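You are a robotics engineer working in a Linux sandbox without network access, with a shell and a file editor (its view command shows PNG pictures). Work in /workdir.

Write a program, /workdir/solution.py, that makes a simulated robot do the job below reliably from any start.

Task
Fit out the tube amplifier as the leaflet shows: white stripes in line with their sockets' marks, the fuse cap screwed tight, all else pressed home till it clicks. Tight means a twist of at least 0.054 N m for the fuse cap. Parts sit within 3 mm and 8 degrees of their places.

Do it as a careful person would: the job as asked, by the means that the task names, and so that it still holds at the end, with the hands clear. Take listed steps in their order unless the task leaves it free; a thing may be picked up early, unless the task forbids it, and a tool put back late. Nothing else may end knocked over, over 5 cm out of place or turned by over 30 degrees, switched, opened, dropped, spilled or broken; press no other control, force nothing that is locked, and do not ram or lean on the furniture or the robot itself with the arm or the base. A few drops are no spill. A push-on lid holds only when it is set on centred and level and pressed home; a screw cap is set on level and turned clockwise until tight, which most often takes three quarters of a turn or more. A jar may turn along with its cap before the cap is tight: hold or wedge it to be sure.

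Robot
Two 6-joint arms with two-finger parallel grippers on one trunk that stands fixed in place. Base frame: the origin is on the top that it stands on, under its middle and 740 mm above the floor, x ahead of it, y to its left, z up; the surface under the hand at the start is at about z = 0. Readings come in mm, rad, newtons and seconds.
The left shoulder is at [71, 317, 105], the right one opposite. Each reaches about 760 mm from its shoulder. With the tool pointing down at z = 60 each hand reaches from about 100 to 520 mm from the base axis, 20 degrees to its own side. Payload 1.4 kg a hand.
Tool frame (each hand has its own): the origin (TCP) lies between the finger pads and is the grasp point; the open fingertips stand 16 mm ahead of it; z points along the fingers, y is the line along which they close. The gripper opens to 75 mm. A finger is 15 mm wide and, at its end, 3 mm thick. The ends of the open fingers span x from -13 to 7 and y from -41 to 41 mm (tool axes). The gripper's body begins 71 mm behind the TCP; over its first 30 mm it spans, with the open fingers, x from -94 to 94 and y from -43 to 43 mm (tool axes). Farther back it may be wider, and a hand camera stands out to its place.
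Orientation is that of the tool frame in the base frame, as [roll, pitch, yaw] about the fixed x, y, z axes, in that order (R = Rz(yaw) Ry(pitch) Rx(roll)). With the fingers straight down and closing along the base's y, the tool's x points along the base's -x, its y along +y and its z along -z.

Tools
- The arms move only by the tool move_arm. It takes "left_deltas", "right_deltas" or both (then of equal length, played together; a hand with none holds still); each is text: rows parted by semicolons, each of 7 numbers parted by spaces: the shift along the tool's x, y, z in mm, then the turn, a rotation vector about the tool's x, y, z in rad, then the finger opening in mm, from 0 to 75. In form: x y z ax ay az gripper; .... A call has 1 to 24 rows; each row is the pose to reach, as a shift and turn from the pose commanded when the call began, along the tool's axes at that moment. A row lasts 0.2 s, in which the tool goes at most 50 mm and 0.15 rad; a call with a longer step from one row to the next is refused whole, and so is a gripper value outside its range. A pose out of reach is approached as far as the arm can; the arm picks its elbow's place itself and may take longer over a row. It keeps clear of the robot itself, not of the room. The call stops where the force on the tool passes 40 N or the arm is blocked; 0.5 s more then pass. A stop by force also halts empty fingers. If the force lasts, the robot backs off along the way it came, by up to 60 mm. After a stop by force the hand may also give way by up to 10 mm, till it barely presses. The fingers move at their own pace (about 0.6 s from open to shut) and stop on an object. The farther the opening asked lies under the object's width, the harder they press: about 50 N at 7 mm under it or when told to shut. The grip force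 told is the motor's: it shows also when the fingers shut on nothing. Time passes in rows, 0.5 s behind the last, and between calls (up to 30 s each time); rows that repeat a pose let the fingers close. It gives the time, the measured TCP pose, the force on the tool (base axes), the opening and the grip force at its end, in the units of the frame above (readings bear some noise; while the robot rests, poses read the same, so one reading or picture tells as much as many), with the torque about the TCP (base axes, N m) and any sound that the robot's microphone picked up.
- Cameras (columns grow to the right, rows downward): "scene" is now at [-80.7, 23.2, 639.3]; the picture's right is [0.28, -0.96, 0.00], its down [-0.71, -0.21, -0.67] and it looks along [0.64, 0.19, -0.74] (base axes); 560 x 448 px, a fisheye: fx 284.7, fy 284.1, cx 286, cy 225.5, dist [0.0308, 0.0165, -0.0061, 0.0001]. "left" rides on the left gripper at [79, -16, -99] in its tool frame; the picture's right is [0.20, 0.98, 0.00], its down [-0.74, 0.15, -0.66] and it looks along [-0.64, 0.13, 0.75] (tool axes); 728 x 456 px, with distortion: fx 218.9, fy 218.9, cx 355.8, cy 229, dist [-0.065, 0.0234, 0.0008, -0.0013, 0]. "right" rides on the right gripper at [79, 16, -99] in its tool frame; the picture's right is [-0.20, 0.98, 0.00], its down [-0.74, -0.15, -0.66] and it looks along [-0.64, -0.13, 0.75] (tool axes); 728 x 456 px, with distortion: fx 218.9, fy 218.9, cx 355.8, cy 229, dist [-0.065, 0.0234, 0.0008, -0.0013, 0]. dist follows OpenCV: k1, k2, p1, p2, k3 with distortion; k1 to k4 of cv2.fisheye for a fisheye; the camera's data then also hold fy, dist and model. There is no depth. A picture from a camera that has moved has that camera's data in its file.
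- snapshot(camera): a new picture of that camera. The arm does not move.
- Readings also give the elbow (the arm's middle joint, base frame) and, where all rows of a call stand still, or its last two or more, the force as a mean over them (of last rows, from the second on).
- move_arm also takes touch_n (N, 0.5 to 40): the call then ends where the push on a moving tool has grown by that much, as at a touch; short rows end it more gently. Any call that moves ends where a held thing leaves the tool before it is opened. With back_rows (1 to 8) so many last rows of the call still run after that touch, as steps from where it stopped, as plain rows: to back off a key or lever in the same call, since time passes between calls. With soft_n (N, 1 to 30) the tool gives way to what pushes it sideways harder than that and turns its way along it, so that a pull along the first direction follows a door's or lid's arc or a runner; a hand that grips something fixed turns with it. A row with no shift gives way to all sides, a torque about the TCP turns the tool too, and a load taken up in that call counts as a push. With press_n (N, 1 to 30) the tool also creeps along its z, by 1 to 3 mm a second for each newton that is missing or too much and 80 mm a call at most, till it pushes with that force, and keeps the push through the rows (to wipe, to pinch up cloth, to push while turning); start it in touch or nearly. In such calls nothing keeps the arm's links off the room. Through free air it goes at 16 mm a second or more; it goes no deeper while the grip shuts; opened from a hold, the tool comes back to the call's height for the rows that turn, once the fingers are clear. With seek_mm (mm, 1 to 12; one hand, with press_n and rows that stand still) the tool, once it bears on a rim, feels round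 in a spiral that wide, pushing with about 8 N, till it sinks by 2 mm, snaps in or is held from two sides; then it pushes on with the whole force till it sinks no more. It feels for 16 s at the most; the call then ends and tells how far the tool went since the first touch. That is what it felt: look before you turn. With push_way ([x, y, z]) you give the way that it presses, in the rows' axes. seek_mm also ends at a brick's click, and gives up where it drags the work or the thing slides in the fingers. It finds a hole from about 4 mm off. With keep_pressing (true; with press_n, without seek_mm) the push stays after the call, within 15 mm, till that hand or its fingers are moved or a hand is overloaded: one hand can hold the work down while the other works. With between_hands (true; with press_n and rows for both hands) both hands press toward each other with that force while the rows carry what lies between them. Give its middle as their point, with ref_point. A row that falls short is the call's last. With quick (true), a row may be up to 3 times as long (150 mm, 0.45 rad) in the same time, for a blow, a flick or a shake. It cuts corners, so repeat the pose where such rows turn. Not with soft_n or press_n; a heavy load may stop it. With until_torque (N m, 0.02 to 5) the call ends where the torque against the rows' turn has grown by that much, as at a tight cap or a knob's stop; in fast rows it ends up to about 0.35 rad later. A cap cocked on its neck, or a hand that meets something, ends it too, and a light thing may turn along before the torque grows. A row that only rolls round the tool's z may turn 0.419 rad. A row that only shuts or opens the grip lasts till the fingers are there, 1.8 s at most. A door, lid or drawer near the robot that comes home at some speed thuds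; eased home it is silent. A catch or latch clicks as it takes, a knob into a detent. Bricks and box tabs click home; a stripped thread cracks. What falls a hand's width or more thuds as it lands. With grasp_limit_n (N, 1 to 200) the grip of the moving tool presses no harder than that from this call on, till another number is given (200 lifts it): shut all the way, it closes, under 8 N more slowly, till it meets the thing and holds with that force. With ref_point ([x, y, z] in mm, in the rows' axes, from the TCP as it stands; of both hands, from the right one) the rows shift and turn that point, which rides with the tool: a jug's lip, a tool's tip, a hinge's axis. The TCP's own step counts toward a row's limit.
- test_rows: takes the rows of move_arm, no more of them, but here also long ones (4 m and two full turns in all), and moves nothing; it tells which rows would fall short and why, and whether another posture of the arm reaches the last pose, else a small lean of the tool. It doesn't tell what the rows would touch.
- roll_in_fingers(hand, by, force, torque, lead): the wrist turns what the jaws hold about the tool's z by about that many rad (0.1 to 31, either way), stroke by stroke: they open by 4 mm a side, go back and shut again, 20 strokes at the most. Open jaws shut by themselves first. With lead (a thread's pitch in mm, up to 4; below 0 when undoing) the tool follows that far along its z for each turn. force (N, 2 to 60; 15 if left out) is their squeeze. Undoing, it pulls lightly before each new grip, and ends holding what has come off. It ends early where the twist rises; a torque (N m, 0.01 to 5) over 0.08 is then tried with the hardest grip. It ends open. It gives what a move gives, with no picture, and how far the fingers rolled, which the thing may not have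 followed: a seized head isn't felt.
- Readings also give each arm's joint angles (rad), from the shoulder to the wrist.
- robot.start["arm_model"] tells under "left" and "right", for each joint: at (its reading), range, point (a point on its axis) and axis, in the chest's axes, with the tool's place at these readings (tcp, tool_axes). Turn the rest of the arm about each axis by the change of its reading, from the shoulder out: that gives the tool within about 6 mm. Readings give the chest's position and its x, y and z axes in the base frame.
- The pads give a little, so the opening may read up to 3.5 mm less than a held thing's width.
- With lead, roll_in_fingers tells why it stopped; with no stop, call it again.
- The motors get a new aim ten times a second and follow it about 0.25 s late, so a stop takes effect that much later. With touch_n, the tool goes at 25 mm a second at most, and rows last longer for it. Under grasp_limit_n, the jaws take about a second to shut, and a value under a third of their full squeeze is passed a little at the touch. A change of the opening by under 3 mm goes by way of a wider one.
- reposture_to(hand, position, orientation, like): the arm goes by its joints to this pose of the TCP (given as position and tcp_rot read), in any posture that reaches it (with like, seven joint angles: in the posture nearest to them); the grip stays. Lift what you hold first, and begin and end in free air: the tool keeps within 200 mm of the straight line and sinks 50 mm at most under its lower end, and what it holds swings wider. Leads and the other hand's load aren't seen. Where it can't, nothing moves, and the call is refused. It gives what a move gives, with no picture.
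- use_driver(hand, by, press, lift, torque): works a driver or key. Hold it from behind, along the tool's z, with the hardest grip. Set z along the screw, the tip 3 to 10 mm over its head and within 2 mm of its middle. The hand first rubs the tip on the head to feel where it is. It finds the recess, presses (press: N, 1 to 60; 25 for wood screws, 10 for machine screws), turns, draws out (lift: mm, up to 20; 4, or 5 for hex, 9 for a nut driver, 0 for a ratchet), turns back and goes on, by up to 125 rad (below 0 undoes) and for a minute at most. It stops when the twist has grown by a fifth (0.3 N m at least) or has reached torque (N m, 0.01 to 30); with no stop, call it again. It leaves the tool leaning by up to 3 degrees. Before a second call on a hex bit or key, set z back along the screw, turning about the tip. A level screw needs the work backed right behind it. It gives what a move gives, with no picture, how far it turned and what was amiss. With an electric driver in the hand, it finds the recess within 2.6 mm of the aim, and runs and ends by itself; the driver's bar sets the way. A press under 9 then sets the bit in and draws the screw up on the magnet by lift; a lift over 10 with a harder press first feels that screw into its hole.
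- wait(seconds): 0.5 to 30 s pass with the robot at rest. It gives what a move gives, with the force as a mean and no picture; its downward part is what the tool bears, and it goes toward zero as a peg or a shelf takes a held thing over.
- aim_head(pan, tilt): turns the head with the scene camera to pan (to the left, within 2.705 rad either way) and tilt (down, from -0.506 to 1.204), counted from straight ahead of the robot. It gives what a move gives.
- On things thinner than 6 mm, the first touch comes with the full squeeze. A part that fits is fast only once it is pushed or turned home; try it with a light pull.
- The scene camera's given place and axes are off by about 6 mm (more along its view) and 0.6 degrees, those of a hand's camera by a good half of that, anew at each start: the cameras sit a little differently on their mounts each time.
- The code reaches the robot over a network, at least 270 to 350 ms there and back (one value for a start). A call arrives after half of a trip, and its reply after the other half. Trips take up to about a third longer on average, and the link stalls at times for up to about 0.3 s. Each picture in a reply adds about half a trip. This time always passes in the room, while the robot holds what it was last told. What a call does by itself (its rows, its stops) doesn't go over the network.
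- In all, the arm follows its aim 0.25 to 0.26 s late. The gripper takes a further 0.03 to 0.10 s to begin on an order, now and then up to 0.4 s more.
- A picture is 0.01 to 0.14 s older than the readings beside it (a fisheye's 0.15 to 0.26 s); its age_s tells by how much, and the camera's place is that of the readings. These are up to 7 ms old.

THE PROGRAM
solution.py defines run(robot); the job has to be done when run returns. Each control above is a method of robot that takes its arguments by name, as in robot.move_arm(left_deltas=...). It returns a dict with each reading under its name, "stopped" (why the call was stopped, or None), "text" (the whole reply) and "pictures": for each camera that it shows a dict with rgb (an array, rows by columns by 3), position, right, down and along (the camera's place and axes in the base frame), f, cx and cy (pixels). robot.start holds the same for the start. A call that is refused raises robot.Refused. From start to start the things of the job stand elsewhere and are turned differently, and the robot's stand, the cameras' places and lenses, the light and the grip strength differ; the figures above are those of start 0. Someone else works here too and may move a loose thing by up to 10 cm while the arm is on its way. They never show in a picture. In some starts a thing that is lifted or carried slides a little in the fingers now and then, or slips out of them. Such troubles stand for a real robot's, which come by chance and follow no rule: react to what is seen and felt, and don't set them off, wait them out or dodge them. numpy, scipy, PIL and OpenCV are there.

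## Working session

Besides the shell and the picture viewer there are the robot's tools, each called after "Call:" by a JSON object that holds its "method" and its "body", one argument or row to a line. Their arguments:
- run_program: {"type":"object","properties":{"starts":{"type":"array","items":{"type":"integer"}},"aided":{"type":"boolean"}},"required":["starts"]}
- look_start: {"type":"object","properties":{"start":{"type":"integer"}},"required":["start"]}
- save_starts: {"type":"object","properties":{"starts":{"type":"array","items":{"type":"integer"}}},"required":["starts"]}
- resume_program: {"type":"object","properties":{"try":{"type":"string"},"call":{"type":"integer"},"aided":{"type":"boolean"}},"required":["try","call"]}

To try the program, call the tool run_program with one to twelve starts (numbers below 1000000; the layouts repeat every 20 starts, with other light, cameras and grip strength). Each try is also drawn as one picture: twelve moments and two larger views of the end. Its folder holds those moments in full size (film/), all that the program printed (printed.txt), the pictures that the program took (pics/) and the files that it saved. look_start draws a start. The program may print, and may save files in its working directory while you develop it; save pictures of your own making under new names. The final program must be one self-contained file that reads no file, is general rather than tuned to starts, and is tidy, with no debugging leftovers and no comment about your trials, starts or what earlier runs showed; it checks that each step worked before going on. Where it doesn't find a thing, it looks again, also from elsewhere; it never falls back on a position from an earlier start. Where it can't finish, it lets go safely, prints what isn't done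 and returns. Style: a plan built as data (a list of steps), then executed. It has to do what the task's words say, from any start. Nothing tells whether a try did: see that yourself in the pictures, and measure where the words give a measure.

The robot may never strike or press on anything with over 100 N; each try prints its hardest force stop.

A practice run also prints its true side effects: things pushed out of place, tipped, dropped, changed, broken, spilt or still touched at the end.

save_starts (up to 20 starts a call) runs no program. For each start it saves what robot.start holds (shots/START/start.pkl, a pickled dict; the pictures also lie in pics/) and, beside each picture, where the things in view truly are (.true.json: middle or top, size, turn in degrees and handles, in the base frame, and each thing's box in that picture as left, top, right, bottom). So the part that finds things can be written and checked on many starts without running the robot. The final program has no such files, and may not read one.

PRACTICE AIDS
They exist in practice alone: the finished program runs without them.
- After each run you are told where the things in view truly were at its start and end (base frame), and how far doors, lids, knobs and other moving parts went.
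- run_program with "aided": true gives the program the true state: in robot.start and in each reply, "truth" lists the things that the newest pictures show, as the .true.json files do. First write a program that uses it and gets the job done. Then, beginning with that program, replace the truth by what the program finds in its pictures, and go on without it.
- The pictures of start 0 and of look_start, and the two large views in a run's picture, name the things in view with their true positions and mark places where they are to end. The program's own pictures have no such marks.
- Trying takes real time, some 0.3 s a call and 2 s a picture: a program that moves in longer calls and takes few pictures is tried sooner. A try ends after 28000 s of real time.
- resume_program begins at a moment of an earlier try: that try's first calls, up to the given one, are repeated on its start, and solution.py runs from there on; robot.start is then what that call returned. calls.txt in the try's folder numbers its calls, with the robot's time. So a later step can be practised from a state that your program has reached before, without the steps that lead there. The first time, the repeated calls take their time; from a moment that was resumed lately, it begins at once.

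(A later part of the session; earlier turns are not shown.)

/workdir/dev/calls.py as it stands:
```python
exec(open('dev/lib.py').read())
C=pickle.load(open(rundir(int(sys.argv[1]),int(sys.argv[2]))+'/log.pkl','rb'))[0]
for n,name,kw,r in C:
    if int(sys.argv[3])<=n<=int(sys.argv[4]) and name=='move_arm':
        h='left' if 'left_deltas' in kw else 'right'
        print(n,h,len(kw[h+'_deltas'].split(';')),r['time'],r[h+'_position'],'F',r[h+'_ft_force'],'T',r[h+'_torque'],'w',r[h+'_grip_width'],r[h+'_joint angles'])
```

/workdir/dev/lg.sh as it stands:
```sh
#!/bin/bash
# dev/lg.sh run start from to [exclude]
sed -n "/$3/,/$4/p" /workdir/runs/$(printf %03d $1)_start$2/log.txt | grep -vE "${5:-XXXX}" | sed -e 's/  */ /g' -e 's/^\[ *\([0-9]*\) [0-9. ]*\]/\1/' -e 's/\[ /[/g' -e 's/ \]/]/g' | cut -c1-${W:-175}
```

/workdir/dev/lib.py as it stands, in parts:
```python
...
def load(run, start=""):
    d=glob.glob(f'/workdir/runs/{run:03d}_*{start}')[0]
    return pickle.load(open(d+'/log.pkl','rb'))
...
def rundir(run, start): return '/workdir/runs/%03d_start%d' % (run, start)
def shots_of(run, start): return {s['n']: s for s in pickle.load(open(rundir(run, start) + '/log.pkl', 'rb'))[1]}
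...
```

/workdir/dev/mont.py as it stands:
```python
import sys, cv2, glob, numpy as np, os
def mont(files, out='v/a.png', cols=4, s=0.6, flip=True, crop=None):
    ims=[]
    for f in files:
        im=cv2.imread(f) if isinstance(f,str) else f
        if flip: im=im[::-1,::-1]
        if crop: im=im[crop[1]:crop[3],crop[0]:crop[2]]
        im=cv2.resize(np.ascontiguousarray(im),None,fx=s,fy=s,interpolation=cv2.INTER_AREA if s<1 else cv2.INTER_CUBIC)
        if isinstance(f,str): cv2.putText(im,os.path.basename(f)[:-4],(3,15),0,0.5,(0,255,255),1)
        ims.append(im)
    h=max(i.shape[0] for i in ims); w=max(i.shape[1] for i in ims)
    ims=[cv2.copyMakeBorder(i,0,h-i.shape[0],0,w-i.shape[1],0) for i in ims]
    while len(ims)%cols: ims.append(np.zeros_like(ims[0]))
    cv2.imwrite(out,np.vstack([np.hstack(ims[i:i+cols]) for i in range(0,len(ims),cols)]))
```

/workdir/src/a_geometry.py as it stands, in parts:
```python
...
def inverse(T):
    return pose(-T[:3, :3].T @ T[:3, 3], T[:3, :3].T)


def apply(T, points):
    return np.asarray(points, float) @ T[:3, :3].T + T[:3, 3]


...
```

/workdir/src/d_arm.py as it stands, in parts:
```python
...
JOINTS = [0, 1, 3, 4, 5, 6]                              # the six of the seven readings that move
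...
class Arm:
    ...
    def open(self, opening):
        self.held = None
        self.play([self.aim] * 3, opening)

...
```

```bash
cd /workdir && W=200 dev/lg.sh 18 23 "INSERT bulb" "RECOVER" "fit_part|sight" | head -90
```

```text
21 INSERT bulb
21 travel left [302. 203. 97.] heading -27 lean 0
23 hold step [0. 0. 0. 0. 0. 0.] foot [3.44 0.1 27.96] | truth pilot bulb minus mine [-0.48 -0.03 0.04] tilt 1/0.4 yaw -76/-80
24 approach miss [0.16 0.52 -0.23] sag [1.78 -1.01 -1.43 1.94 -0.17 1.98]
25 hold step [0. 0. 0. 0. 0. 0.] foot [-0.28 -0.69 13.37] | truth pilot bulb minus mine [0.04 0.42 0.63] tilt 1/0.2 yaw -77/-80
26 rows 5 foot [0.14 0.1 6.16 -0.08 0.48 -80.22] F [-2.3, 1.4, 0.4] Tz 0.04 w 10.1
27 rows 5 foot [0.22 -0.42 3.14 0.05 0.24 -80.22] F [0.1, -0.5, 0.3] Tz 0.02 w 10.1
28 rows 5 foot [0.41 -0.05 1.53 0.05 0.24 -80.22] F [-0.4, -0.1, 2.3] Tz -0.01 w 10.1
29 rows 5 foot [0.43 0.04 1.43 0.05 0.24 -80.22] F [-0.5, 0.6, 3.0] Tz 0.01 w 10.1
30 rows 14 foot [0.68 0.01 1.22 0.06 -0.2 -80.16] F [1.3, -1.9, 6.6] Tz 0.01 w 10.1
31 rows 14 foot [0.36 -0.42 1.13 -0.07 0.05 -80.1] F [-0.3, 0.1, 7.1] Tz 0.0 w 10.1
32 rows 14 foot [0.6 -0.16 0.52 -0.06 -0.45 -80.16] F [0.0, -0.7, 10.5] Tz 0.02 w 10.1
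33 rows 14 foot [0.61 -0.2 0.02 -0. -0.2 -80.16] F [0.3, -1.0, 15.0] Tz -0.04 w 10.1
33 SINK bulb False
36 hold step [0. 0. 0. 0. 0. 0.] foot [0.71 -0.54 16.6] | truth pilot bulb minus mine [0.04 -0. 0.4] tilt 1/0.4 yaw -77/-80
38 approach miss [0.39 -0.16 1.5] sag [2.48 -3.31 -2.96 3.67 0.43 3.51]
39 hold step [0. 0. 0. 0. 0. 0.] foot [-0.06 -0.61 15.45] | truth pilot bulb minus mine [-0.19 0.32 0.55] tilt 1/0.2 yaw -77/-80
40 rows 5 foot [-0.16 0.25 7.64 0.08 0.08 -80.07] F [0.8, 0.6, 0.3] Tz 0.01 w 10.1
41 rows 5 foot [0.38 0.15 4.32 0.08 0.2 -80.07] F [-0.2, 0.6, 0.2] Tz 0.01 w 10.1
42 rows 5 foot [0.3 0.27 1.61 0.08 0.2 -80.07] F [1.2, -1.0, 2.8] Tz -0.01 w 10.1
43 rows 5 foot [0.43 0.22 1.51 0.08 0.08 -80.07] F [-0.5, 0.2, 1.7] Tz 0.0 w 10.1
44 rows 14 foot [0.42 0.16 1.21 -0.04 0.01 -80.07] F [-0.2, -0.5, 6.7] Tz -0.02 w 10.1
45 rows 14 foot [0.45 0.11 1.11 0.02 0.2 -80.07] F [0.6, -1.5, 6.5] Tz 0.0 w 10.1
46 rows 14 foot [0.3 0.09 0.61 -0.04 0.01 -80.07] F [-1.1, -1.2, 10.7] Tz -0.01 w 10.1
47 rows 14 foot [0.07 -0.39 0.31 -0.1 0.01 -80.07] F [-0.6, -1.3, 14.5] Tz 0.03 w 10.1
47 SINK bulb False
50 hold step [0. 0. 0. 0. 0. 0.] foot [0.93 -0.35 17.42] | truth pilot bulb minus mine [0.04 0.8 -0.42] tilt 1/0.3 yaw -77/-80
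53 approach miss [-0.75 0.2 -0.89] sag [4.76 -6.58 0.14 3.2 0.99 5.81]
54 hold step [0. 0. 0. 0. 0. 0.] foot [0.13 -1.06 12.96] | truth pilot bulb minus mine [-0.4 0.83 0.04] tilt 1/0.1 yaw -77/-80
55 approach miss [-0.47 0.01 0.16] sag [4.09 -5.64 -0.58 2.87 0.48 5.58]
56 hold step [0. 0. 0. 0. 0. 0.] foot [0.62 -1.05 13.51] | truth pilot bulb minus mine [0.08 0.57 0.49] tilt 1/0.0 yaw -77/-80
57 rows 5 foot [0.63 -0.02 7.8 0.02 0.02 -80.16] F [-0.4, -0.6, -0.5] Tz 0.02 w 10.1
58 rows 5 foot [0.41 -0.05 4.3 -0.05 0.27 -80.16] F [-0.3, -0.9, 1.1] Tz 0.0 w 10.1
59 rows 5 foot [0.09 -0.07 1.39 -0.05 0.27 -80.16] F [0.1, -0.7, 2.3] Tz -0.01 w 10.1
60 rows 5 foot [0.1 -0.2 1.29 -0.05 0.14 -80.16] F [1.1, -0.3, 3.7] Tz 0.0 w 10.1
61 rows 14 foot [0.43 0.06 0.99 -0.05 0.27 -79.87] F [-0.7, -1.2, 4.7] Tz 0.02 w 10.1
62 rows 14 foot [0.33 -0.14 0.89 -0.04 0.14 -79.87] F [1.1, 0.2, 6.7] Tz 0.01 w 10.1
63 rows 14 foot [0.42 -0.22 0.59 -0.05 0.39 -79.87] F [-0.5, 0.0, 10.5] Tz -0.01 w 10.1
64 rows 14 foot [0.44 -0.35 0.18 -0.04 0.27 -79.87] F [0.2, -1.0, 14.0] Tz 0.02 w 10.1
64 SINK bulb False
67 hold step [0. 0. 0. 0. 0. 0.] foot [-0.25 0.23 17.08] | truth pilot bulb minus mine [-0.76 0.71 -0.08] tilt 1/0.1 yaw -76/-80
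68 approach miss [-0.12 0.11 -0.6] sag [4.45 -7.5 -0.28 2.31 0.85 5.59]
69 hold step [0. 0. 0. 0. 0. 0.] foot [-2.08 0.41 13.44] | truth pilot bulb minus mine [-0.01 0.79 -0.44] tilt 1/0.3 yaw -77/-80
71 approach miss [0.45 -0.24 0.22] sag [4.91 -5.41 -2.7 4.3 1.54 7.27]
72 hold step [0. 0. 0. 0. 0. 0.] foot [-1.01 0.99 13.73] | truth pilot bulb minus mine [-0.02 -0.06 0.27] tilt 1/0.1 yaw -77/-80
73 rows 5 foot [-0.56 0.75 8.3 0.2 -0.26 -79.88] F [0.7, -0.5, 0.4] Tz -0.03 w 10.1
74 rows 5 foot [-0.11 0.37 6.08 0.08 -0.39 -79.77] F [0.3, -1.0, 0.8] Tz -0.02 w 10.1
75 rows 5 foot [-0.47 0.44 3.38 0.08 -0.51 -79.77] F [0.7, -0.9, 1.8] Tz -0.02 w 10.1
76 rows 5 foot [-0.39 -0.09 1.66 0.08 -0.51 -79.77] F [1.7, -0.2, 1.7] Tz 0.02 w 10.1
77 rows 5 foot [-0.1 0.25 1.56 0.08 -0.51 -79.77] F [0.2, -0.4, 3.3] Tz -0.04 w 10.1
78 rows 14 foot [-0.24 -0.27 1.46 0.08 -0.76 -79.94] F [0.3, -0.6, 5.0] Tz -0.02 w 10.1
79 rows 14 foot [-0.08 -0.06 1.16 0.08 -0.51 -79.77] F [0.6, -0.1, 7.8] Tz 0.02 w 10.1
80 rows 14 foot [-0.2 -0.13 0.76 0.08 -0.51 -79.77] F [0.1, 0.3, 11.1] Tz -0.02 w 10.1
81 rows 14 foot [-0.01 0.17 0.26 0.08 -0.26 -79.71] F [0.7, -1.2, 14.7] Tz 0.04 w 10.1
81 SINK bulb False
84 hold step [0. 0. 0. 0. 0. 0.] foot [-0.22 0.3 16.71] | truth pilot bulb minus mine [-0.68 0.57 0.29] tilt 1/0.6 yaw -77/-80
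85 approach miss [-0.11 0.47 0.4] sag [6.08 -3.45 -3.74 4.68 1.65 6.14]
86 hold step [0. 0. 0. 0. 0. 0.] foot [0.16 1.14 14.18] | truth pilot bulb minus mine [0.04 0.53 -0.18] tilt 1/0.2 yaw -77/-80
87 rows 5 foot [0.04 0.92 6.27 -0.07 0.2 -79.91] F [0.1, -0.2, 0.4] Tz 0.02 w 10.1
88 rows 5 foot [0.07 0.43 2.45 -0.07 0.33 -79.91] F [0.3, -0.8, 0.7] Tz 0.02 w 10.1
89 rows 5 foot [0.26 0.16 1.54 -0.07 0.2 -79.91] F [1.9, 0.1, 3.2] Tz 0.05 w 10.1
90 rows 14 foot [0.42 0.31 1.33 -0.07 0.14 -79.96] F [-0.4, -1.6, 5.5] Tz -0.02 w 10.1
91 rows 14 foot [0.18 -0.18 1.03 -0.06 -0.11 -79.96] F [-0.4, 0.8, 8.5] Tz 0.02 w 10.1
92 rows 14 foot [0.54 0.67 0.63 -0.07 0.02 -79.96] F [-1.1, -0.2, 10.7] Tz 0.05 w 10.1
93 rows 14 foot [0.24 -0.18 0.53 -0.07 0.02 -80.08] F [1.6, -0.7, 15.2] Tz -0.02 w 10.1
93 SINK bulb False
96 hold step [0. 0. 0. 0. 0. 0.] foot [0.1 0.27 15.6] | truth pilot bulb minus mine [-0.18 0.44 0.4] tilt 1/0.1 yaw -77/-80
98 approach miss [-0.16 0.67 -0.99] sag [6.72 -7.22 -1.4 3.36 1.23 7.23]
99 hold step [0. 0. 0. 0. 0. 0.] foot [-1.61 -1.5 13.] | truth pilot bulb minus mine [0.06 0.55 -0.] tilt 0/0.3 yaw -77/-80
100 rows 5 foot [-0.66 -1.3 7.76 0.2 -0.09 -80.26] F [0.1, -0.4, 0.7] Tz 0.02 w 10.1
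101 rows 5 foot [-0.5 -0.67 5.06 0.33 -0.09 -80.26] F [1.4, -0.5, 0.2] Tz 0.02 w 10.1
102 rows 5 foot [-0.75 -1.08 3.15 0.27 -0.28 -80.38] F [0.3, 0.1, -0.1] Tz -0.01 w 10.1
103 rows 5 foot [-0.46 -1.15 1.74 0.26 -0.28 -80.38] F [0.9, -0.6, 3.5] Tz -0.03 w 10.1
104 rows 5 foot [-0.36 -1.07 1.84 0.34 -0.46 -80.2] F [0.8, -0.8, 1.8] Tz 0.0 w 10.1
105 rows 14 foot [-0.5 -1.23 1.44 0.27 -0.22 -80.32] F [-1.3, -0.2, 3.9] Tz -0.02 w 10.1
106 rows 14 foot [-0.63 -1.63 1.23 0.27 -0.4 -80.32] F [0.6, 0.1, 6.3] Tz -0.07 w 10.1
107 rows 14 foot [-0.29 -0.97 1.14 0.2 -0.09 -80.2] F [0.6, 0.3, 10.3] Tz 0.02 w 10.1
108 rows 14 foot [-0.42 -1.32 0.73 0.21 -0.53 -80.26] F [1.0, -1.0, 15.7] Tz 0.01 w 10.1
108 SINK bulb False
111 hold step [0. 0. 0. 0. 0. 0.] foot [-0.12 -0.54 17.01] | truth pilot bulb minus mine [0.03 0.23 -0.01] tilt 1/0.9 yaw -77/-80
111 TROUBLE in insert : the bulb does not go home
111 RECOVER bulb the bulb does not go home
114 INSERT bulb
114 travel left [301. 204. 97.] heading -27 lean 0
116 hold step [0. 0. 0. 0. 0. 0.] foot [-1.16 1.22 26.52] | truth pilot bulb minus mine [-0.84 0.01 0.48] tilt 0/0.2 yaw -77/-80
119 approach miss [-0.32 -0.26 -0.65] sag [6.08 -2.81 -4.31 4.67 0.76 6.07]
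120 hold step [0. 0. 0. 0. 0. 0.] foot [-0.31 -0.31 12.97] | truth pilot bulb minus mine [0.06 0.05 0.03] tilt 1/0.1 yaw -77/-80
121 rows 5 foot [-0.33 0.5 7.77 -0. 0.4 -79.88] F [0.6, -0.1, 0.9] Tz -0.02 w 10.1
122 rows 5 foot [-0.24 -0.15 5.35 0. 0.28 -79.99] F [0.3, -0.1, 1.3] Tz 0.02 w 10.1
123 rows 5 foot [0.36 -0.04 3.04 0.06 0.4 -79.88] F [-0.6, 0.2, 0.4] Tz 0.03 w 10.1
```

```bash
cd /workdir && for s in 20 21 22 24 25 26 27; do echo "== $s"; W=200 dev/lg.sh 18 $s "INSERT bulb" "LEAVE" "fit_part|sight|approach" | tail -9; done
```

```text
== 20
55 hold step [0. 0. 0. 0. 0. 0.] foot [0.49 -1.37 14.04] | truth pilot bulb minus mine [-1.25 0.36 -1.04] tilt 1/0.2 yaw -70/-70
57 hold step [0. 0. 0. 0. 0. 0.] foot [1.76 -0.28 13.2] | truth pilot bulb minus mine [-1.54 0.25 -1.2] tilt 1/0.1 yaw -70/-70
58 rows 5 foot [0.7 -0.45 8.36 0.05 0.07 -69.75] F [-0.1, -0.7, 0.8] Tz -0.02 w 9.7
59 rows 5 foot [0.58 -0.24 6.16 0.04 0.19 -69.63] F [-0.2, -0.9, 0.9] Tz -0.01 w 9.7
60 rows 5 foot [0.58 -0.69 3.58 0.04 0.06 -69.63] F [0.3, 0.6, 0.8] Tz -0.04 w 9.7
61 <move_arm> None | heard: snap
61 rows 5 foot [0.61 -0.55 1.77 0.01 0.31 -69.52] F [1.5, -0.9, 0.4] Tz -0.02 w 9.7
61 SINK bulb True
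61 LEAVE bulb
== 21
20 hold step [0. 0. 0. 0. 0. 0.] foot [2.81 0.65 27.88] | truth pilot bulb minus mine [-0.46 -0.34 0.12] tilt 1/0.9 yaw -91/-90
22 hold step [0. 0. 0. 0. 0. 0.] foot [-0.27 0.06 12.26] | truth pilot bulb minus mine [0.41 0.01 -0.26] tilt 1/0.4 yaw -91/-90
23 rows 5 foot [-0.18 -0. 7.67 -0.17 0.18 -90.21] F [0.6, 0.0, 0.6] Tz 0.0 w 9.8
24 rows 5 foot [0.21 -0.14 4.25 -0.22 0.29 -90.21] F [-0.6, 0.5, 0.9] Tz 0.03 w 9.8
25 rows 5 foot [0.22 -0.15 1.44 -0.22 0.29 -90.21] F [-0.3, -0.3, 0.8] Tz 0.03 w 9.8
26 <move_arm> None | heard: snap
26 rows 5 foot [0.05 0.11 0.25 -0.17 0.18 -90.21] F [0.5, -0.8, 1.7] Tz -0.02 w 9.8
26 SINK bulb True
26 LEAVE bulb
== 22
23 hold step [0. 0. 0. 0. 0. 0.] foot [1.56 0.64 27.6] | truth pilot bulb minus mine [-1.26 -0.34 -0.59] tilt 2/1.0 yaw -79/-80
26 hold step [0. 0. 0. 0. 0. 0.] foot [0.61 0.64 12.4] | truth pilot bulb minus mine [-0.57 -0.5 -0.4] tilt 1/0.4 yaw -80/-80
27 rows 5 foot [-0.37 -0.29 7.01 -0.01 0.13 -79.67] F [0.3, 0.0, 0.5] Tz 0.0 w 9.8
28 rows 5 foot [-0.49 -0.33 4.3 -0.13 0.06 -79.67] F [0.4, 0.7, 0.4] Tz -0.02 w 9.8
29 rows 5 foot [-0.5 -0.48 1.9 -0.01 0.06 -79.67] F [0.4, 0.5, 0.1] Tz -0.03 w 9.8
30 <move_arm> None | heard: snap
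30 rows 5 foot [-0.18 0.11 0.3 0.06 0.06 -79.67] F [0.5, -0.2, 1.7] Tz 0.02 w 9.8
30 SINK bulb True
30 LEAVE bulb
== 24
29 hold step [0. 0. 0. 0. 0. 0.] foot [-0.1 0.04 13.62] | truth pilot bulb minus mine [-0.73 0.92 0.38] tilt 1/0.0 yaw -40/-40
30 rows 5 foot [0.23 0.84 7.9 0.02 -0. -39.87] F [0.6, -0.5, 1.3] Tz 0.02 w 9.2
31 rows 5 foot [0.22 0.45 4.79 0.02 -0.01 -39.98] F [0.5, 0.4, 1.3] Tz -0.03 w 9.2
32 rows 5 foot [0.36 0.6 1.68 0.03 -0. -39.87] F [-0.7, -0.3, 0.8] Tz 0.0 w 9.2
33 rows 5 foot [0.11 1.02 0.48 0.02 -0.01 -39.87] F [0.0, -0.6, 1.9] Tz -0.01 w 9.2
34 <move_arm> None | heard: snap
34 rows 14 foot [0.41 0.42 -1.01 -0.19 0.04 -39.98] F [-0.5, 0.5, 3.1] Tz -0.03 w 9.2
34 SINK bulb True
34 LEAVE bulb
== 25
21 hold step [0. 0. 0. 0. 0. 0.] foot [4.35 2.68 27.7] | truth pilot bulb minus mine [-1.11 -0.59 0.3] tilt 1/0.6 yaw -59/-59
23 hold step [0. 0. 0. 0. 0. 0.] foot [0.68 -0.39 12.61] | truth pilot bulb minus mine [-0.29 -0.65 0.39] tilt 0/0.2 yaw -59/-60
24 rows 5 foot [0.07 0.46 7.62 0. 0.15 -59.81] F [0.2, -0.5, 0.5] Tz 0.01 w 9.7
25 rows 5 foot [-0.1 0.12 4.26 -0.01 -0.09 -59.75] F [0.6, 0.2, 1.1] Tz 0.03 w 9.7
26 rows 5 foot [-0.09 -0.31 1.23 -0.02 0.03 -59.81] F [0.1, 0.2, 2.3] Tz -0.01 w 9.7
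27 <move_arm> None | heard: snap
27 rows 5 foot [-0.16 -0.08 0.35 -0.15 0.07 -59.7] F [-0.6, 0.2, 1.2] Tz 0.01 w 9.7
27 SINK bulb True
27 LEAVE bulb
== 26
31 rows 5 foot [-0.47 -0.05 7.96 0.11 0.03 -50.11] F [0.5, -0.1, 0.9] Tz 0.0 w 9.9
32 rows 5 foot [-0.45 0.22 5.37 0.11 -0.09 -50.11] F [-0.2, -0.3, 0.6] Tz -0.01 w 9.9
33 rows 5 foot [-0.42 0.43 2.67 0.17 -0.15 -50.05] F [0.3, 0.1, 0.6] Tz -0.03 w 9.9
34 rows 5 foot [-0.22 0.14 0.47 0.23 -0.27 -50.05] F [0.5, -0.2, 1.4] Tz 0.01 w 9.9
35 rows 5 foot [-0.23 0.24 0.57 0.23 -0.27 -50.05] F [-0.1, 0.9, 0.6] Tz 0.0 w 9.9
36 <move_arm> None | heard: snap
36 rows 14 foot [0.26 0.46 -0.63 0.05 -0.15 -49.99] F [-2.0, 0.2, 2.5] Tz 0.0 w 9.9
36 SINK bulb True
36 LEAVE bulb
== 27
24 hold step [0. 0. 0. 0. 0. 0.] foot [-1.48 -0.39 14.29] | truth pilot bulb minus mine [-0.4 -0.19 -0.29] tilt 0/0.2 yaw -60/-60
27 hold step [0. 0. 0. 0. 0. 0.] foot [-0.13 0.44 13.58] | truth pilot bulb minus mine [0.26 -0.1 -0.58] tilt 0/0.4 yaw -60/-60
28 rows 5 foot [0.14 -0.72 7.46 -0.17 -0.07 -60.09] F [-0.2, 0.8, -0.2] Tz -0.02 w 9.5
29 rows 5 foot [0.28 -0.43 4.85 -0.16 -0.13 -60.09] F [-1.2, -0.5, 0.2] Tz -0.01 w 9.5
30 rows 5 foot [-0.05 -0.61 1.44 -0.16 -0.13 -60.2] F [0.0, 0.9, 0.8] Tz 0.0 w 9.5
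31 <move_arm> None | heard: snap
31 rows 5 foot [-0.25 -0.6 0.44 -0.16 -0.13 -60.2] F [0.6, 0.5, 1.9] Tz -0.02 w 9.5
31 SINK bulb True
31 LEAVE bulb
```

```bash
cd /workdir && W=200 dev/lg.sh 18 23 "TAKE bulb" "INSERT bulb" | head -30; echo; W=200 dev/lg.sh 18 21 "TAKE fuse$" "RECOVER" "fit_part" | head -60
```

```text
13 TAKE bulb
13 travel left [264. 464. 65.] heading 39 lean 0
15 sight left left tray fresh support 0.73 n 913 [-0.63 -2.07 -0.43 0.39 0.32 0.11]
15 fit_part bulb support 0.59 n 59 [0.23 -0.73 -0.02 -0.15 -0.27 0.]
16 approach miss [-0.39 0.48 -0.01] sag [1.82 -1.13 1.11 -1.17 1.31 2.58]
17 sight left left tray support 0.70 n 757 [0.31 -1.62 0.01 -0.01 0.04 0.21]
17 fit_part bulb support 0.44 n 59 [-0.34 0.27 0.04 0.09 0.09 0.]
18 approach miss [-0.2 0.13 -1.64] sag [1.76 -4.91 0.98 -0.12 0.03 1.24]
19 shut: width 10.1 force 19.9
20 sight left left tray support 0.71 n 766 [-0.57 -0.1 0.13 0.06 0.01 -0.14]
21 INSERT bulb
114 TAKE bulb
114 INSERT bulb
213 TAKE bulb
213 INSERT bulb

30 TAKE fuse
30 travel left [243. 585. 68.] heading 59 lean 0
33 sight left left tray fresh support 0.69 n 799 [-0.51 -1.8 0.93 0.58 0.2 0.15]
34 approach miss [0.61 -1.11 0.96] sag [0.17 0.6 -1.04 -1.24 3. 0.22]
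35 sight left left tray support 0.68 n 735 [0.06 0.6 0.21 0.01 0.06 -0.15]
36 shut: width 5.4 force 14.2
37 sight left left tray support 0.67 n 733 [0. 0.1 0.15 -0.04 0. 0.]
38 INSERT fuse
38 travel left [254. 279. 117.] heading -7 lean 1
40 sight left chassis fresh support 0.73 n 1053 [0.31 -0.59 -1.2 -0.5 -0.08 -0.01]
40 hold step [0. 0. 0. 0. 0. 0.] foot [-0.83 1.93 36.73] | truth glass fuse minus mine [0.71 0.29 -0.48] tilt 0/0.3 yaw -71/-69
41 approach miss [-0.47 0.38 -1.37] sag [-1.44 0.5 -4.09 2.05 -1.56 -0.12]
42 sight left chassis support 0.74 n 1011 [-0.05 -0.24 0.16 0.01 0.03 0.09]
42 hold step [0. 0. 0. 0. 0. 0.] foot [-0.53 0.24 22.47] | truth glass fuse minus mine [0.64 -0.02 -0.22] tilt 0/0.3 yaw -72/-70
43 rows 5 foot [-0.48 0.06 16.64 -0.48 0.46 -70.09] F [0.7, 0.2, 1.1] Tz 0.0 w 5.4
44 rows 5 foot [-0.14 0.18 12.54 -0.34 0.26 -70.09] F [0.0, 0.0, 1.0] Tz 0.01 w 5.4
45 rows 5 foot [-0.14 -0.3 9.05 -0.42 0.13 -69.98] F [0.8, 0.2, 0.5] Tz -0.02 w 5.4
46 rows 5 foot [0.17 0.55 5.45 -0.34 0.03 -69.92] F [-0.7, 0.3, 0.9] Tz -0.01 w 5.4
47 rows 5 foot [0.09 0.16 2.55 -0.22 -0.03 -69.92] F [-0.7, -0.6, 1.5] Tz 0.03 w 5.4
48 rows 5 foot [0.17 0.37 2.45 -0.22 -0.03 -69.92] F [-0.1, -0.1, 4.0] Tz -0.03 w 5.4
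49 rows 14 foot [0.33 0.11 2.37 -0.18 -0.3 -69.81] F [0.0, -0.4, 6.0] Tz -0.02 w 5.4
50 rows 14 foot [0.42 0.22 2.17 -0.18 -0.3 -69.81] F [-0.5, -0.7, 9.0] Tz 0.0 w 5.4
51 rows 14 foot [0.4 0.43 2.07 -0.18 -0.3 -69.69] F [0.7, -0.5, 12.4] Tz 0.01 w 5.4
52 rows 14 foot [0.36 0.15 1.66 -0.2 -0.17 -69.92] F [0.7, -0.3, 16.1] Tz -0.02 w 5.4
52 SINK fuse False
55 sight left chassis support 0.72 n 1027 [-0.33 -0.07 0.05 0.07 -0.04 -0.02]
55 hold step [0. 0. 0. 0. 0. 0.] foot [0.38 -0.17 26.88] | truth glass fuse minus mine [0.85 0.35 -0.63] tilt 1/0.4 yaw -72/-70
58 approach miss [-0.32 0.44 -0.48] sag [1.51 0.41 -6.83 4.04 0.2 0.23]
59 sight left chassis support 0.72 n 1015 [0.21 -0.61 -0.05 -0.15 -0.01 0.23]
59 hold step [0. 0. 0. 0. 0. 0.] foot [-0.68 -0.07 23.57] | truth glass fuse minus mine [0.77 0.29 -0.32] tilt 0/0.3 yaw -72/-70
60 rows 5 foot [-0.06 -0.3 17.68 0.03 0.09 -70.07] F [-0.1, -0.1, 0.2] Tz 0.0 w 5.4
61 rows 5 foot [0.53 -0.35 14.78 0.1 -0.01 -70.18] F [0.4, -0.4, 1.0] Tz 0.01 w 5.4
62 rows 5 foot [0.5 -0.26 12.18 0.17 -0.11 -70.18] F [0.4, -0.2, 0.3] Tz -0.07 w 5.4
63 rows 5 foot [0.43 -0.37 9.18 0.17 -0.11 -70.18] F [-1.2, 0.1, 0.7] Tz 0.0 w 5.4
64 rows 5 foot [0.63 0.07 6.16 0.1 -0.01 -70.18] F [-0.3, 0.0, 1.5] Tz 0.01 w 5.4
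65 rows 5 foot [0.14 0.11 2.75 0.1 -0.01 -70.18] F [0.6, 0.2, 0.0] Tz 0.02 w 5.4
66 rows 5 foot [0.4 0.23 2.26 0.17 -0.11 -70.18] F [0.8, -1.3, 4.8] Tz -0.02 w 5.4
67 rows 14 foot [0.58 -0.26 2.38 0.05 -0.28 -70.18] F [-0.7, -0.6, 6.2] Tz -0.02 w 5.4
68 rows 14 foot [0.52 -0.26 2.27 -0.02 -0.18 -70.18] F [-0.4, -0.1, 8.0] Tz -0.02 w 5.4
69 rows 14 foot [0.58 -0.15 2.08 0.05 -0.27 -70.07] F [-0.5, 0.1, 11.7] Tz 0.0 w 5.4
70 rows 14 foot [0.66 -0.32 1.99 0.02 -0.45 -70.07] F [0.6, -0.2, 15.9] Tz 0.0 w 5.4
70 SINK fuse False
73 sight left chassis support 0.73 n 1028 [-0.08 0.98 0.32 0.08 -0.03 -0.29]
73 hold step [0. 0. 0. 0. 0. 0.] foot [-0.31 -0.12 27.64] | truth glass fuse minus mine [0.6 0.18 -0.39] tilt 1/0.6 yaw -72/-70
75 approach miss [-0.3 -0.3 -1.26] sag [-0.67 -2.68 -5.16 2.47 1.59 -1.08]
76 sight left chassis support 0.73 n 1017 [0.2 -0.56 -0.45 -0.03 -0.09 0.18]
76 hold step [0. 0. 0. 0. 0. 0.] foot [1.14 -0.87 23.18] | truth glass fuse minus mine [1.04 0.23 -0.93] tilt 0/0.2 yaw -72/-70
77 approach miss [-0.14 -0.02 -0.62] sag [-0.74 -4.63 -5.32 2.31 1.33 -2.16]
78 sight left chassis support 0.73 n 1020 [0.18 -0.22 0.2 -0.04 0.15 0.08]
78 hold step [0. 0. 0. 0. 0. 0.] foot [1.16 -0.21 23.18] | truth glass fuse minus mine [0.97 -0.41 -0.93] tilt 0/0.4 yaw -72/-70
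79 rows 5 foot [2.61 0.22 20.64 0.16 -0.46 -69.87] F [1.4, -0.9, 4.1] Tz 0.0 w 5.4
80 rows 5 foot [2.59 0.42 20.64 0.16 -0.46 -69.87] F [0.3, -0.1, 2.9] Tz 0.01 w 5.4
81 rows 14 foot [2.5 0.41 20.44 0.16 -0.46 -69.87] F [1.9, -1.3, 5.5] Tz -0.01 w 5.4
82 rows 14 foot [1.96 0.46 18.28 0.22 0.11 -70.16] F [2.3, -1.2, 7.5] Tz 0.05 w 5.4
83 rows 14 foot [1.71 0.29 17.96 0.25 0.28 -70.27] F [0.7, -0.6, 7.5] Tz 0.03 w 5.5
83 SINK fuse False
86 sight left chassis support 0.71 n 1029 [-0.21 0.34 -0.02 0.13 -0. -0.22]
86 hold step [0. 0. 0. 0. 0. 0.] foot [2.43 0.33 27.44] | truth glass fuse minus mine [0.78 0.16 1.81] tilt 3/0.3 yaw -73/-70
87 approach miss [-0.25 0.22 0.37] sag [-0.38 0.4 -7.98 4.52 0.95 -2.46]
88 sight left chassis support 0.73 n 1014 [-0.2 -0.54 -0.1 -0.02 0.04 0.21]
```

```bash
cd /workdir && cat > dev/holdz.py <<'E'
# prints for each shot with a held part the hold (part pose in tool) at first sight
exec(open('dev/lib.py').read())
run=int(sys.argv[1]); name=sys.argv[2]
for d in sorted(glob.glob('runs/%03d_start*'%run)):
    st=int(d.split('start')[1]); S=shots_of(run,st)
    for n,s in S.items():
        if s['held']==name:
            H=s['hold']; tip=apply(inverse(H),(0,0,17))
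            print(st,n,'hold',H[:3,3],'tips above foot %.1f'%tip[2],'width',s['width']); break
E
python3 dev/holdz.py 18 bulb; python3 dev/holdz.py 17 bulb;  python3 dev/holdz.py 18 fuse; python3 dev/holdz.py 17 fuse
```

```text
20 22 hold [-1.64  0.1  26.64] tips above foot 9.7 width 9.7
21 20 hold [-1.78  0.02 26.75] tips above foot 9.8 width 9.8
22 23 hold [-0.97 -0.07 27.87] tips above foot 10.9 width 9.8
23 23 hold [-1.22 -0.02 25.23] tips above foot 8.2 width 10.1
24 24 hold [-0.13 -0.11 27.86] tips above foot 10.9 width 9.3
25 21 hold [-0.24 -0.06 27.05] tips above foot 10.1 width 9.7
26 24 hold [-0.65  0.15 28.19] tips above foot 11.2 width 9.9
27 20 hold [-0.73  0.07 27.65] tips above foot 10.7 width 9.5
0 21 hold [-1.29  0.2  27.21] tips above foot 10.2 width 9.9
13 21 hold [-2.25 -0.08 26.15] tips above foot 9.2 width 9.8
3 20 hold [-2.7  -0.08 26.76] tips above foot 9.8 width 9.8
9 22 hold [-1.29  0.08 27.24] tips above foot 10.3 width 9.7
20 75 hold [-0.59 -0.05 36.02] tips above foot 19.0 width 5.5
21 40 hold [-1.61  0.18 35.06] tips above foot 18.1 width 5.4
22 44 hold [-1.87 -0.13 36.12] tips above foot 19.1 width 5.5
24 48 hold [-1.77 -0.03 35.67] tips above foot 18.7 width 5.5
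25 44 hold [-0.59 -0.07 35.7 ] tips above foot 18.7 width 5.2
26 51 hold [-0.65  0.03 35.75] tips above foot 18.8 width 5.2
27 46 hold [-0.05  0.13 35.32] tips above foot 18.3 width 5.4
13 127 hold [-1.59 -0.11 35.77] tips above foot 18.8 width 5.6
9 56 hold [ 0.58 -0.51 36.49] tips above foot 19.5 width 5.3
```

```bash
cd /workdir && python3 dev/calls.py 18 21 32 39; python3 - <<'E'
exec(open('/workdir/dev/lib.py').read())
S=shots_of(18,21)
for n in (33,35,37,40):
    s=S[n]; print(n, s['tool'][:3,3], s['stations'][1][:3,3], s['parts']['fuse'][0], s['parts']['fuse'][1][:3,3], s['hold'][:3,3])
E
```

```text
32 left 3 71.7 [239.3, 584.5, 69.5] F [0.7, 0.6, 0.9] T [-0.04, -0.01, -0.04] w 24.4 [-1.004, 0.431, 0.0, 1.518, 1.19, 1.587, 0.024]
34 left 12 75.5 [237.8, 582.4, 47.3] F [-0.7, 0.0, 0.5] T [-0.03, 0.02, -0.01] w 24.4 [-1.002, 0.44, 0.0, 1.597, 1.107, 1.592, 0.031]
36 left 6 79.3 [237.8, 582.2, 44.3] F [0.0, 0.3, -0.9] T [0.01, -0.03, -0.01] w 5.4 [-1.002, 0.447, 0.0, 1.6, 1.103, 1.592, 0.031]
38 left 8 82.2 [238.1, 582.4, 66.6] F [0.4, 0.1, -0.9] T [0.04, 0.0, -0.01] w 5.4 [-1.0, 0.429, 0.0, 1.536, 1.182, 1.593, 0.035]
39 left 17 86.5 [250.4, 285.4, 115.5] F [1.6, 0.6, 0.4] T [0.0, 0.01, 0.03] w 5.4 [0.089, -0.126, 0.0, 1.984, 1.3, 1.581, -0.014]
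33 [244.87 585.16  68.72] [225.86 496.32   0.  ] left tray [ 0. 90.  8.] [-1.78  0.02 26.75]
35 [242.86 583.38  46.24] [225.86 496.32   0.  ] left tray [ 0. 90.  8.] [-1.78  0.02 26.75]
37 [242.78 583.22  43.08] [225.86 496.32   0.  ] left tray [ 0. 90.  8.] [-1.78  0.02 26.75]
40 [253.35 281.46 117.81] [225.86 496.33   0.  ] None [ 0. 90.  8.] [-1.61  0.18 35.06]
```

```bash
cd /workdir && cat > dev/shutmove.py <<'E'
exec(open('dev/lib.py').read())
for st in eval(sys.argv[2]):
    C=pickle.load(open(rundir(int(sys.argv[1]),st)+'/log.pkl','rb'))[0]
    last={}
    for n,name,kw,r in C:
        if name=='move_arm':
            h='left' if 'left_deltas' in kw else 'right'
            if 'grasp_limit_n' in kw and h in last:
                print(st,n,h,kw['grasp_limit_n'],'d',np.array(r[h+'_position'])-last[h][0],'dq',1000*(np.array(r[h+'_joint angles'])-last[h][1])[JOINTS],'F',r[h+'_ft_force'],'w',r[h+'_grip_width'])
            for h in ('left','right'): last[h]=(np.array(r[h+'_position']),np.array(r[h+'_joint angles']))
E
python3 dev/shutmove.py 18 "[22,24]"
```

```text
22 19 left 15 d [ 0.   0.  -0.8] dq [ 0.  6.  0. -1.  2.  2.] F [0.0, -0.4, -0.3] w 9.6
22 40 left 12 d [-0.7 -0.7 -2. ] dq [ 0.  0.  9. -7.  2. -2.] F [-0.6, -0.5, -0.4] w 5.5
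22 65 left 22 d [-1.   0.2 -0.6] dq [0. 9. 0. 0. 7. 4.] F [0.6, 0.7, 0.2] w 22.4
22 93 left 20 d [-0.4  0.3 -0.9] dq [ 0.  5. -2.  0.  4.  0.] F [-0.1, -0.1, 0.3] w 22.2
22 119 left 30 d [-0.2 -0.4 -1. ] dq [ 3.  0.  4. -5.  0.  3.] F [0.5, -0.7, 1.0] w 21.8
22 135 left 30 d [ 0.1 -0.8  0. ] dq [ 4.  0.  0.  0. -2.  1.] F [0.0, -0.5, -1.3] w 21.8
22 150 left 30 d [-0.7  0.   0. ] dq [-2.  0.  0.  4. -2.  0.] F [-1.6, 0.6, -0.3] w 21.9
22 166 left 30 d [-0.3 -0.1  0. ] dq [2. 0. 0. 2. 1. 0.] F [0.1, 0.1, 0.4] w 21.9
22 185 left 25 d [-0.4  0.1  0.7] dq [  4.   7. -16.  10.   4.   2.] F [1.3, -3.4, 0.6] w 25.6
22 213 right 25 d [-0.4 -0.7 -0.2] dq [-2. -2.  2.  0.  2.  0.] F [-0.5, -0.6, 1.9] w 25.7
22 240 left 22 d [-0.9 -0.7 -1.2] dq [0. 2. 4. 0. 0. 7.] F [0.1, -0.4, -0.9] w 19.2
22 265 left 22 d [-0.1 -0.1 -1.1] dq [-2.  1.  3. -3. -2. -2.] F [0.6, -0.6, 1.8] w 19.5
22 287 left 22 d [ 0.1  0.  -1.2] dq [ 0.  4.  0. -2. -1. -1.] F [-0.6, -0.7, 0.3] w 19.3
22 309 left 25 d [ 0.2  0.6 -1.3] dq [-2.  5.  0. -4.  0.  0.] F [1.0, -0.2, 0.4] w 29.1
22 336 left 25 d [-0.1 -0.4 -0.6] dq [1. 2. 0. 0. 3. 3.] F [-0.8, -0.2, 1.5] w 27.9
22 377 left 25 d [-0.1 -0.5 -1.6] dq [ 0.  0.  7. -7. -3. -6.] F [-0.5, 0.0, 0.1] w 28.9
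22 410 left 30 d [-0.4 -0.1  0.8] dq [ 0. -6.  9. -6. -3. -2.] F [0.8, -1.9, 1.1] w 27.8
22 436 left 30 d [0.5 0.  0.4] dq [-2.  1. -1.  0.  0.  0.] F [-0.7, 1.4, -0.4] w 34.5
22 465 right 30 d [-0.3  0.8 -1.5] dq [ 0.  7.  0.  0. -2.  2.] F [0.4, 0.3, -0.1] w 37.6
22 490 right 30 d [-0.1 -0.6 -1.5] dq [-2.  5.  0.  0.  6.  5.] F [-0.7, 0.2, 0.7] w 37.9
24 20 left 15 d [-1.2  0.3 -1.1] dq [-2.  5.  0. -2.  3. -4.] F [1.0, 0.7, 0.1] w 9.3
24 44 left 12 d [-1.1 -0.7 -2. ] dq [ 0.  7. -1.  5.  3. -5.] F [0.1, 0.1, 0.4] w 5.5
24 68 left 22 d [-0.4  0.1 -1.4] dq [ 0.  4.  2. -1.  4.  5.] F [0.3, 0.3, -0.4] w 22.4
24 94 left 20 d [-1.4  0.  -1.2] dq [0. 4. 0. 0. 3. 0.] F [0.4, -0.7, 0.6] w 22.3
24 122 left 30 d [ 0.4 -0.5  0. ] dq [ 2.  0.  0. -2.  0.  0.] F [-1.1, -0.2, 0.0] w 21.7
24 137 left 30 d [ 0.2 -0.4 -1.7] dq [ 1.  5.  0. -2.  2.  0.] F [-0.2, 0.1, 0.1] w 21.8
24 152 left 30 d [-0.2 -0.6 -1.7] dq [ 2.  0.  6. -7.  0.  2.] F [-0.2, 0.4, -0.2] w 22.1
24 167 left 30 d [-0.8 -0.2 -1.7] dq [2. 5. 0. 0. 2. 0.] F [-0.1, -0.7, 0.4] w 21.9
24 182 left 30 d [ 0.1  0.2 -1.4] dq [-3.  7.  0. -2. -3. -5.] F [-0.2, -0.2, 0.6] w 21.7
24 195 left 25 d [-0.5 -0.2 -0.7] dq [ 2.  6. -8.  9. -2.  1.] F [-1.0, 2.7, -0.2] w 26.1
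24 219 right 25 d [-0.7 -0.7 -0.8] dq [0. 5. 0. 2. 4. 4.] F [0.5, -0.4, 0.6] w 26.1
24 247 left 22 d [-0.4 -0.1 -1.8] dq [ 1.  9. -2.  2.  5.  4.] F [0.7, 0.9, 0.7] w 19.6
24 270 left 22 d [-0.5 -0.9 -2.8] dq [0. 9. 0. 2. 0. 0.] F [-1.4, -0.7, 0.2] w 19.6
24 292 left 22 d [-0.1 -1.1 -2.3] dq [ 4.  7. -2.  4.  5.  7.] F [0.2, 0.8, 0.5] w 19.4
24 314 left 25 d [ 0.3 -0.1 -2.6] dq [ 1.  3.  6. -7.  0. -4.] F [1.1, 0.8, 0.7] w 28.7
24 346 left 25 d [-0.8 -0.5 -2.4] dq [-1.  4.  2.  1. -3. -2.] F [0.0, 0.2, 0.4] w 28.2
24 370 left 25 d [ 0.  -0.3  3.2] dq [ 1. -7. -2.  4.  2. -2.] F [-1.5, -0.8, -0.5] w 29.0
24 396 left 30 d [-0.5  1.  -5.6] dq [ 0. 11. -2.  5.  0. -2.] F [-0.6, 1.5, -0.1] w 27.8
24 420 left 30 d [ 0.3 -0.9  0.9] dq [ 2.  0.  0. -5.  0. -9.] F [0.3, -0.9, 0.9] w 34.1
24 452 right 30 d [-0.7  1.1 -1.6] dq [ 0.  4.  3.  0. -5.  0.] F [-1.0, -0.1, -0.1] w 37.7
24 483 left 30 d [ 0.2 -1.1 -0.4] dq [  0.   0.   6. -14.   2.   0.] F [1.2, -0.8, 0.9] w 37.9
```

```bash
cd /workdir && W=260 dev/lg.sh 18 25 "TAKE knob 2" "END" "fit_part" | head -30; echo; W=220 dev/lg.sh 18 26 "TAKE knob 1" "END" "fit_part" | head -40; cat dev/e10.py
```

```text
215 TAKE knob 2
215 travel left [213. 458. 190.] heading 46 lean 6
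217 travel right [230. -269. 55.] heading 9 lean 25
218 <move_arm> None | right hand out of reach, approached as far as the arm can: row 8 (row 8: the arm would meet the robot's body; short by 17.0 mm and 0.07 rad)
218 TROUBLE in play : right hand out of reach, approached as far as the arm can
218 TROUBLE in travel : right hand out of reach, approached as far as the arm can
218 TROUBLE in take : right hand out of reach, approached as far as the arm can
218 RECOVER knob 2 right hand out of reach, approached as far as the arm can
221 TAKE knob 2
221 travel right [230. -269. 55.] heading 9 lean 25
222 <move_arm> None | right hand out of reach, approached as far as the arm can: row 1 (row 1: the arm would meet the robot's body; short by 15.0 mm and 0.035 rad)
222 TROUBLE in play : right hand out of reach, approached as far as the arm can
222 TROUBLE in travel : right hand out of reach, approached as far as the arm can
222 TROUBLE in take : right hand out of reach, approached as far as the arm can
222 RECOVER knob 2 right hand out of reach, approached as far as the arm can
225 TAKE knob 2
225 travel right [230. -269. 55.] heading 9 lean 25
226 <move_arm> None | right hand out of reach, approached as far as the arm can: row 2 (row 2: the arm would meet the robot's body; short by 31.0 mm and 0.052 rad)
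226 TROUBLE in play : right hand out of reach, approached as far as the arm can
226 TROUBLE in travel : right hand out of reach, approached as far as the arm can
226 TROUBLE in take : right hand out of reach, approached as far as the arm can
226 RECOVER knob 2 right hand out of reach, approached as far as the arm can
229 travel right [213. -458. 190.] heading -46 lean 10
231 END cpu 15

200 TAKE knob 1
200 travel left [213. 458. 190.] heading 46 lean 10
202 travel right [254. -257. 56.] heading 7 lean 15
204 sight right right tray fresh support 0.67 n 779 [0.34 -0.99 -1.44 -0.24 -0.42 0.35]
205 approach miss [-0.55 -0. -1.19] sag [-1.04 -1.97 -1.46 1.3 -0.84 0.13]
206 sight right right tray support 0.65 n 715 [0.04 0.49 0.05 0.01 -0.03 -0.21]
207 shut: width 26.0 force 21.1
208 sight right right tray support 0.68 n 684 [-0.32 -0.63 -0.41 0.03 -0.05 0.24]
209 INSERT knob 1
209 travel right [295. 141. 97.] heading 65 lean 17
211 sight right chassis fresh support 0.73 n 749 [4.39 2.3 2.36 -0.04 0.62 0.22]
211 hold step [-0.05 0.06 -0.04 -0.07 0.6 -0.] foot [-3.35 -0.93 25.57] | truth round control knob minus mine [-0.74 0.27 -0.72] tilt 2/1.0 yaw 59/60
214 approach miss [-0.18 -0.16 -0.54] sag [0.4 8.15 -14.65 7.71 0.04 1.8]
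215 sight right chassis support 0.72 n 732 [-0.11 1.92 0.35 -0.03 -0.07 -0.26]
215 hold step [0.16 0.03 -0.14 0.18 -1.37 -0.] foot [-1.83 0.9 15.31] | truth round control knob minus mine [-0.46 0.74 -0.46] tilt 1/1.6 yaw 60/60
215 TROUBLE in approach : a place is out of the right hand's reach
215 TROUBLE in insert : a place is out of the right hand's reach
215 RECOVER knob 1 a place is out of the right hand's reach
218 TAKE knob 1
218 INSERT knob 1
218 travel right [295. 145. 97.] heading 5 lean 17
220 sight right chassis fresh support 0.75 n 788 [1.69 -0.06 0.5 -0.03 -0.12 -0.01]
220 hold step [-0.07 -0.01 0.22 -0.06 0.2 0.] foot [-2.56 0.48 29.95] | truth round control knob minus mine [-0.35 -0.41 -1.07] tilt 5/4.7 yaw 0/0
220 TROUBLE in approach : a place is out of the right hand's reach
220 TROUBLE in insert : a place is out of the right hand's reach
220 RECOVER knob 1 a place is out of the right hand's reach
223 TAKE knob 1
223 INSERT knob 1
223 travel right [295. 145. 97.] heading 5 lean 19
225 sight right chassis fresh support 0.75 n 795 [0.79 -0.03 0.18 -0.01 -0.09 0.09]
225 hold step [-0.01 0.01 -0. -0. 0.08 -0.] foot [-0.94 2.75 30.87] | truth round control knob minus mine [-0.99 -0.19 -0.94] tilt 7/7.2 yaw 0/-0
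225 TROUBLE in approach : a place is out of the right hand's reach
225 TROUBLE in insert : a place is out of the right hand's reach
225 RECOVER knob 1 a place is out of the right hand's reach
228 travel right [264. -254. 53.] heading 6 lean 15
230 sight right right tray support 0.69 n 796 [0.28 0.09 -1.01 -0.2 -0.71 0.02]
232 approach miss [0. 0.28 -0.74] sag [-1.09 -4.19 -3.35 1.31 -1.22 0.84]
233 sight right right tray support 0.68 n 752 [-0.2 -0.22 -0.04 -0.04 0.13 0.05]
235 approach miss [-0.07 0.46 0.11] sag [0.47 -3.08 -1.03 0.31 1.67 -1.66]
236 sight right right tray support 0.68 n 748 [0.07 0.06 0.12 0.07 -0.05 -0.14]
def run(robot):
    out = []
    try:
        robot = Spy(robot); cell = Cell(robot); true_stations(cell, robot.start['truth']); B = cell.bench; L = cell.left; R = cell.right
        rng = np.random.default_rng(int(abs(L.read[1, 3]) * 10))
        for arm, p in ((L, (210, 340, 130)), (R, (200, -100, 150))):
            cell.travel(arm, leaning(p, arm.kin.bearing(np.array(p)), .1), 75); arm.calibrate_mount()
        for arm, jobs in ((L, [('dome', 0), ('shield 3', 5), ('rectifier', 35)]), (R, [('knob 2', 15), ('output tube 1', 35), ('capacitor', 52)])):
            for name, lean in jobs:
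                part = B.parts[name]; at = B.chassis.pose @ part.seat
                G = up(grip_pose(at, part.kind, arm.kin.bearing(at[:3, 3]), np.radians(lean)), 22)
                try: cell.travel(arm, G, 40)
                except Trouble as e: print(e); continue
                look(cell, arm, B.chassis, name, fresh=True); G = arm.tool; q0 = arm.joints.copy()
                way = np.where(arm.joints_for(up(G, -5))[0][0] > arm.joints_for(G)[0][0], 1., -1.)
                lags = []
                for s in (-1, 1, -1, 1):
                    arm.play([q0 + s * way * .005, q0 + s * way * .015] + [q0 + s * way * .024] * 4); lags.append(arm.aim - arm.joints)
                f = way * (lags[3] - lags[2]) / 2; bias = (lags[3] + lags[2]) / 2
                print(arm.name, name, 'f', (1000 * f).round(1), (500 * way * (lags[1] - lags[0])).round(1), 'bias', (1000 * bias).round(1))
                def seen():
                    cell.sight(arm, B.chassis, arm.picture()); return arm.tool
                for mode in 'UD':
                    lag = lags[3] if mode == 'U' else bias; seen()
                    for j in range(4):
                        goal = pose(np.r_[rng.normal(0, 1.2, 2), 0]) @ G; q = arm.joints_for(goal)[0][0] + lag
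                        if mode == 'U':
                            back = way * (2 * f + .006)
                            arm.play([(arm.aim + q - back) / 2] + [q - t * back for t in (1, 1, 1, .6, .3, .1, 0, 0, 0)])
                        else:
                            A = way * np.minimum(1.3 * f + .005, .024)
                            arm.play([q + t * A for t in (1, 1, -.85, -.85, .7, .7, -.55, -.55, .4, .4, -.2, 0, 0)])
                        e1 = arm.tool[:3, 3] - goal[:3, 3]; lag = arm.aim - arm.joints; T = seen(); e2 = T[:3, 3] - goal[:3, 3]; e3 = e4 = None
                        if j % 2:
                            Q = np.array(arm.line(up(T, -8), 2.)); ff = 0 if mode == 'U' else f * np.tanh((Q[-1] - arm.joints) / .002)
                            Q = list(Q + lag + ff); arm.play(Q + Q[-1:] * 2); e3 = arm.tool[:3, 3] - T[:3, 3] + 8 * UP; e4 = seen()[:3, 3] - T[:3, 3] + 8 * UP
                        out.append((arm.name, name, mode, j, e1, e2, e3, e4, f))
            cell.travel(arm, leaning((170, 420, 130), 1., .15) if arm is L else leaning((190, -250, 160), .3, .2))
    finally:
        pickle.dump(out, open('out.pkl', 'wb'))
```

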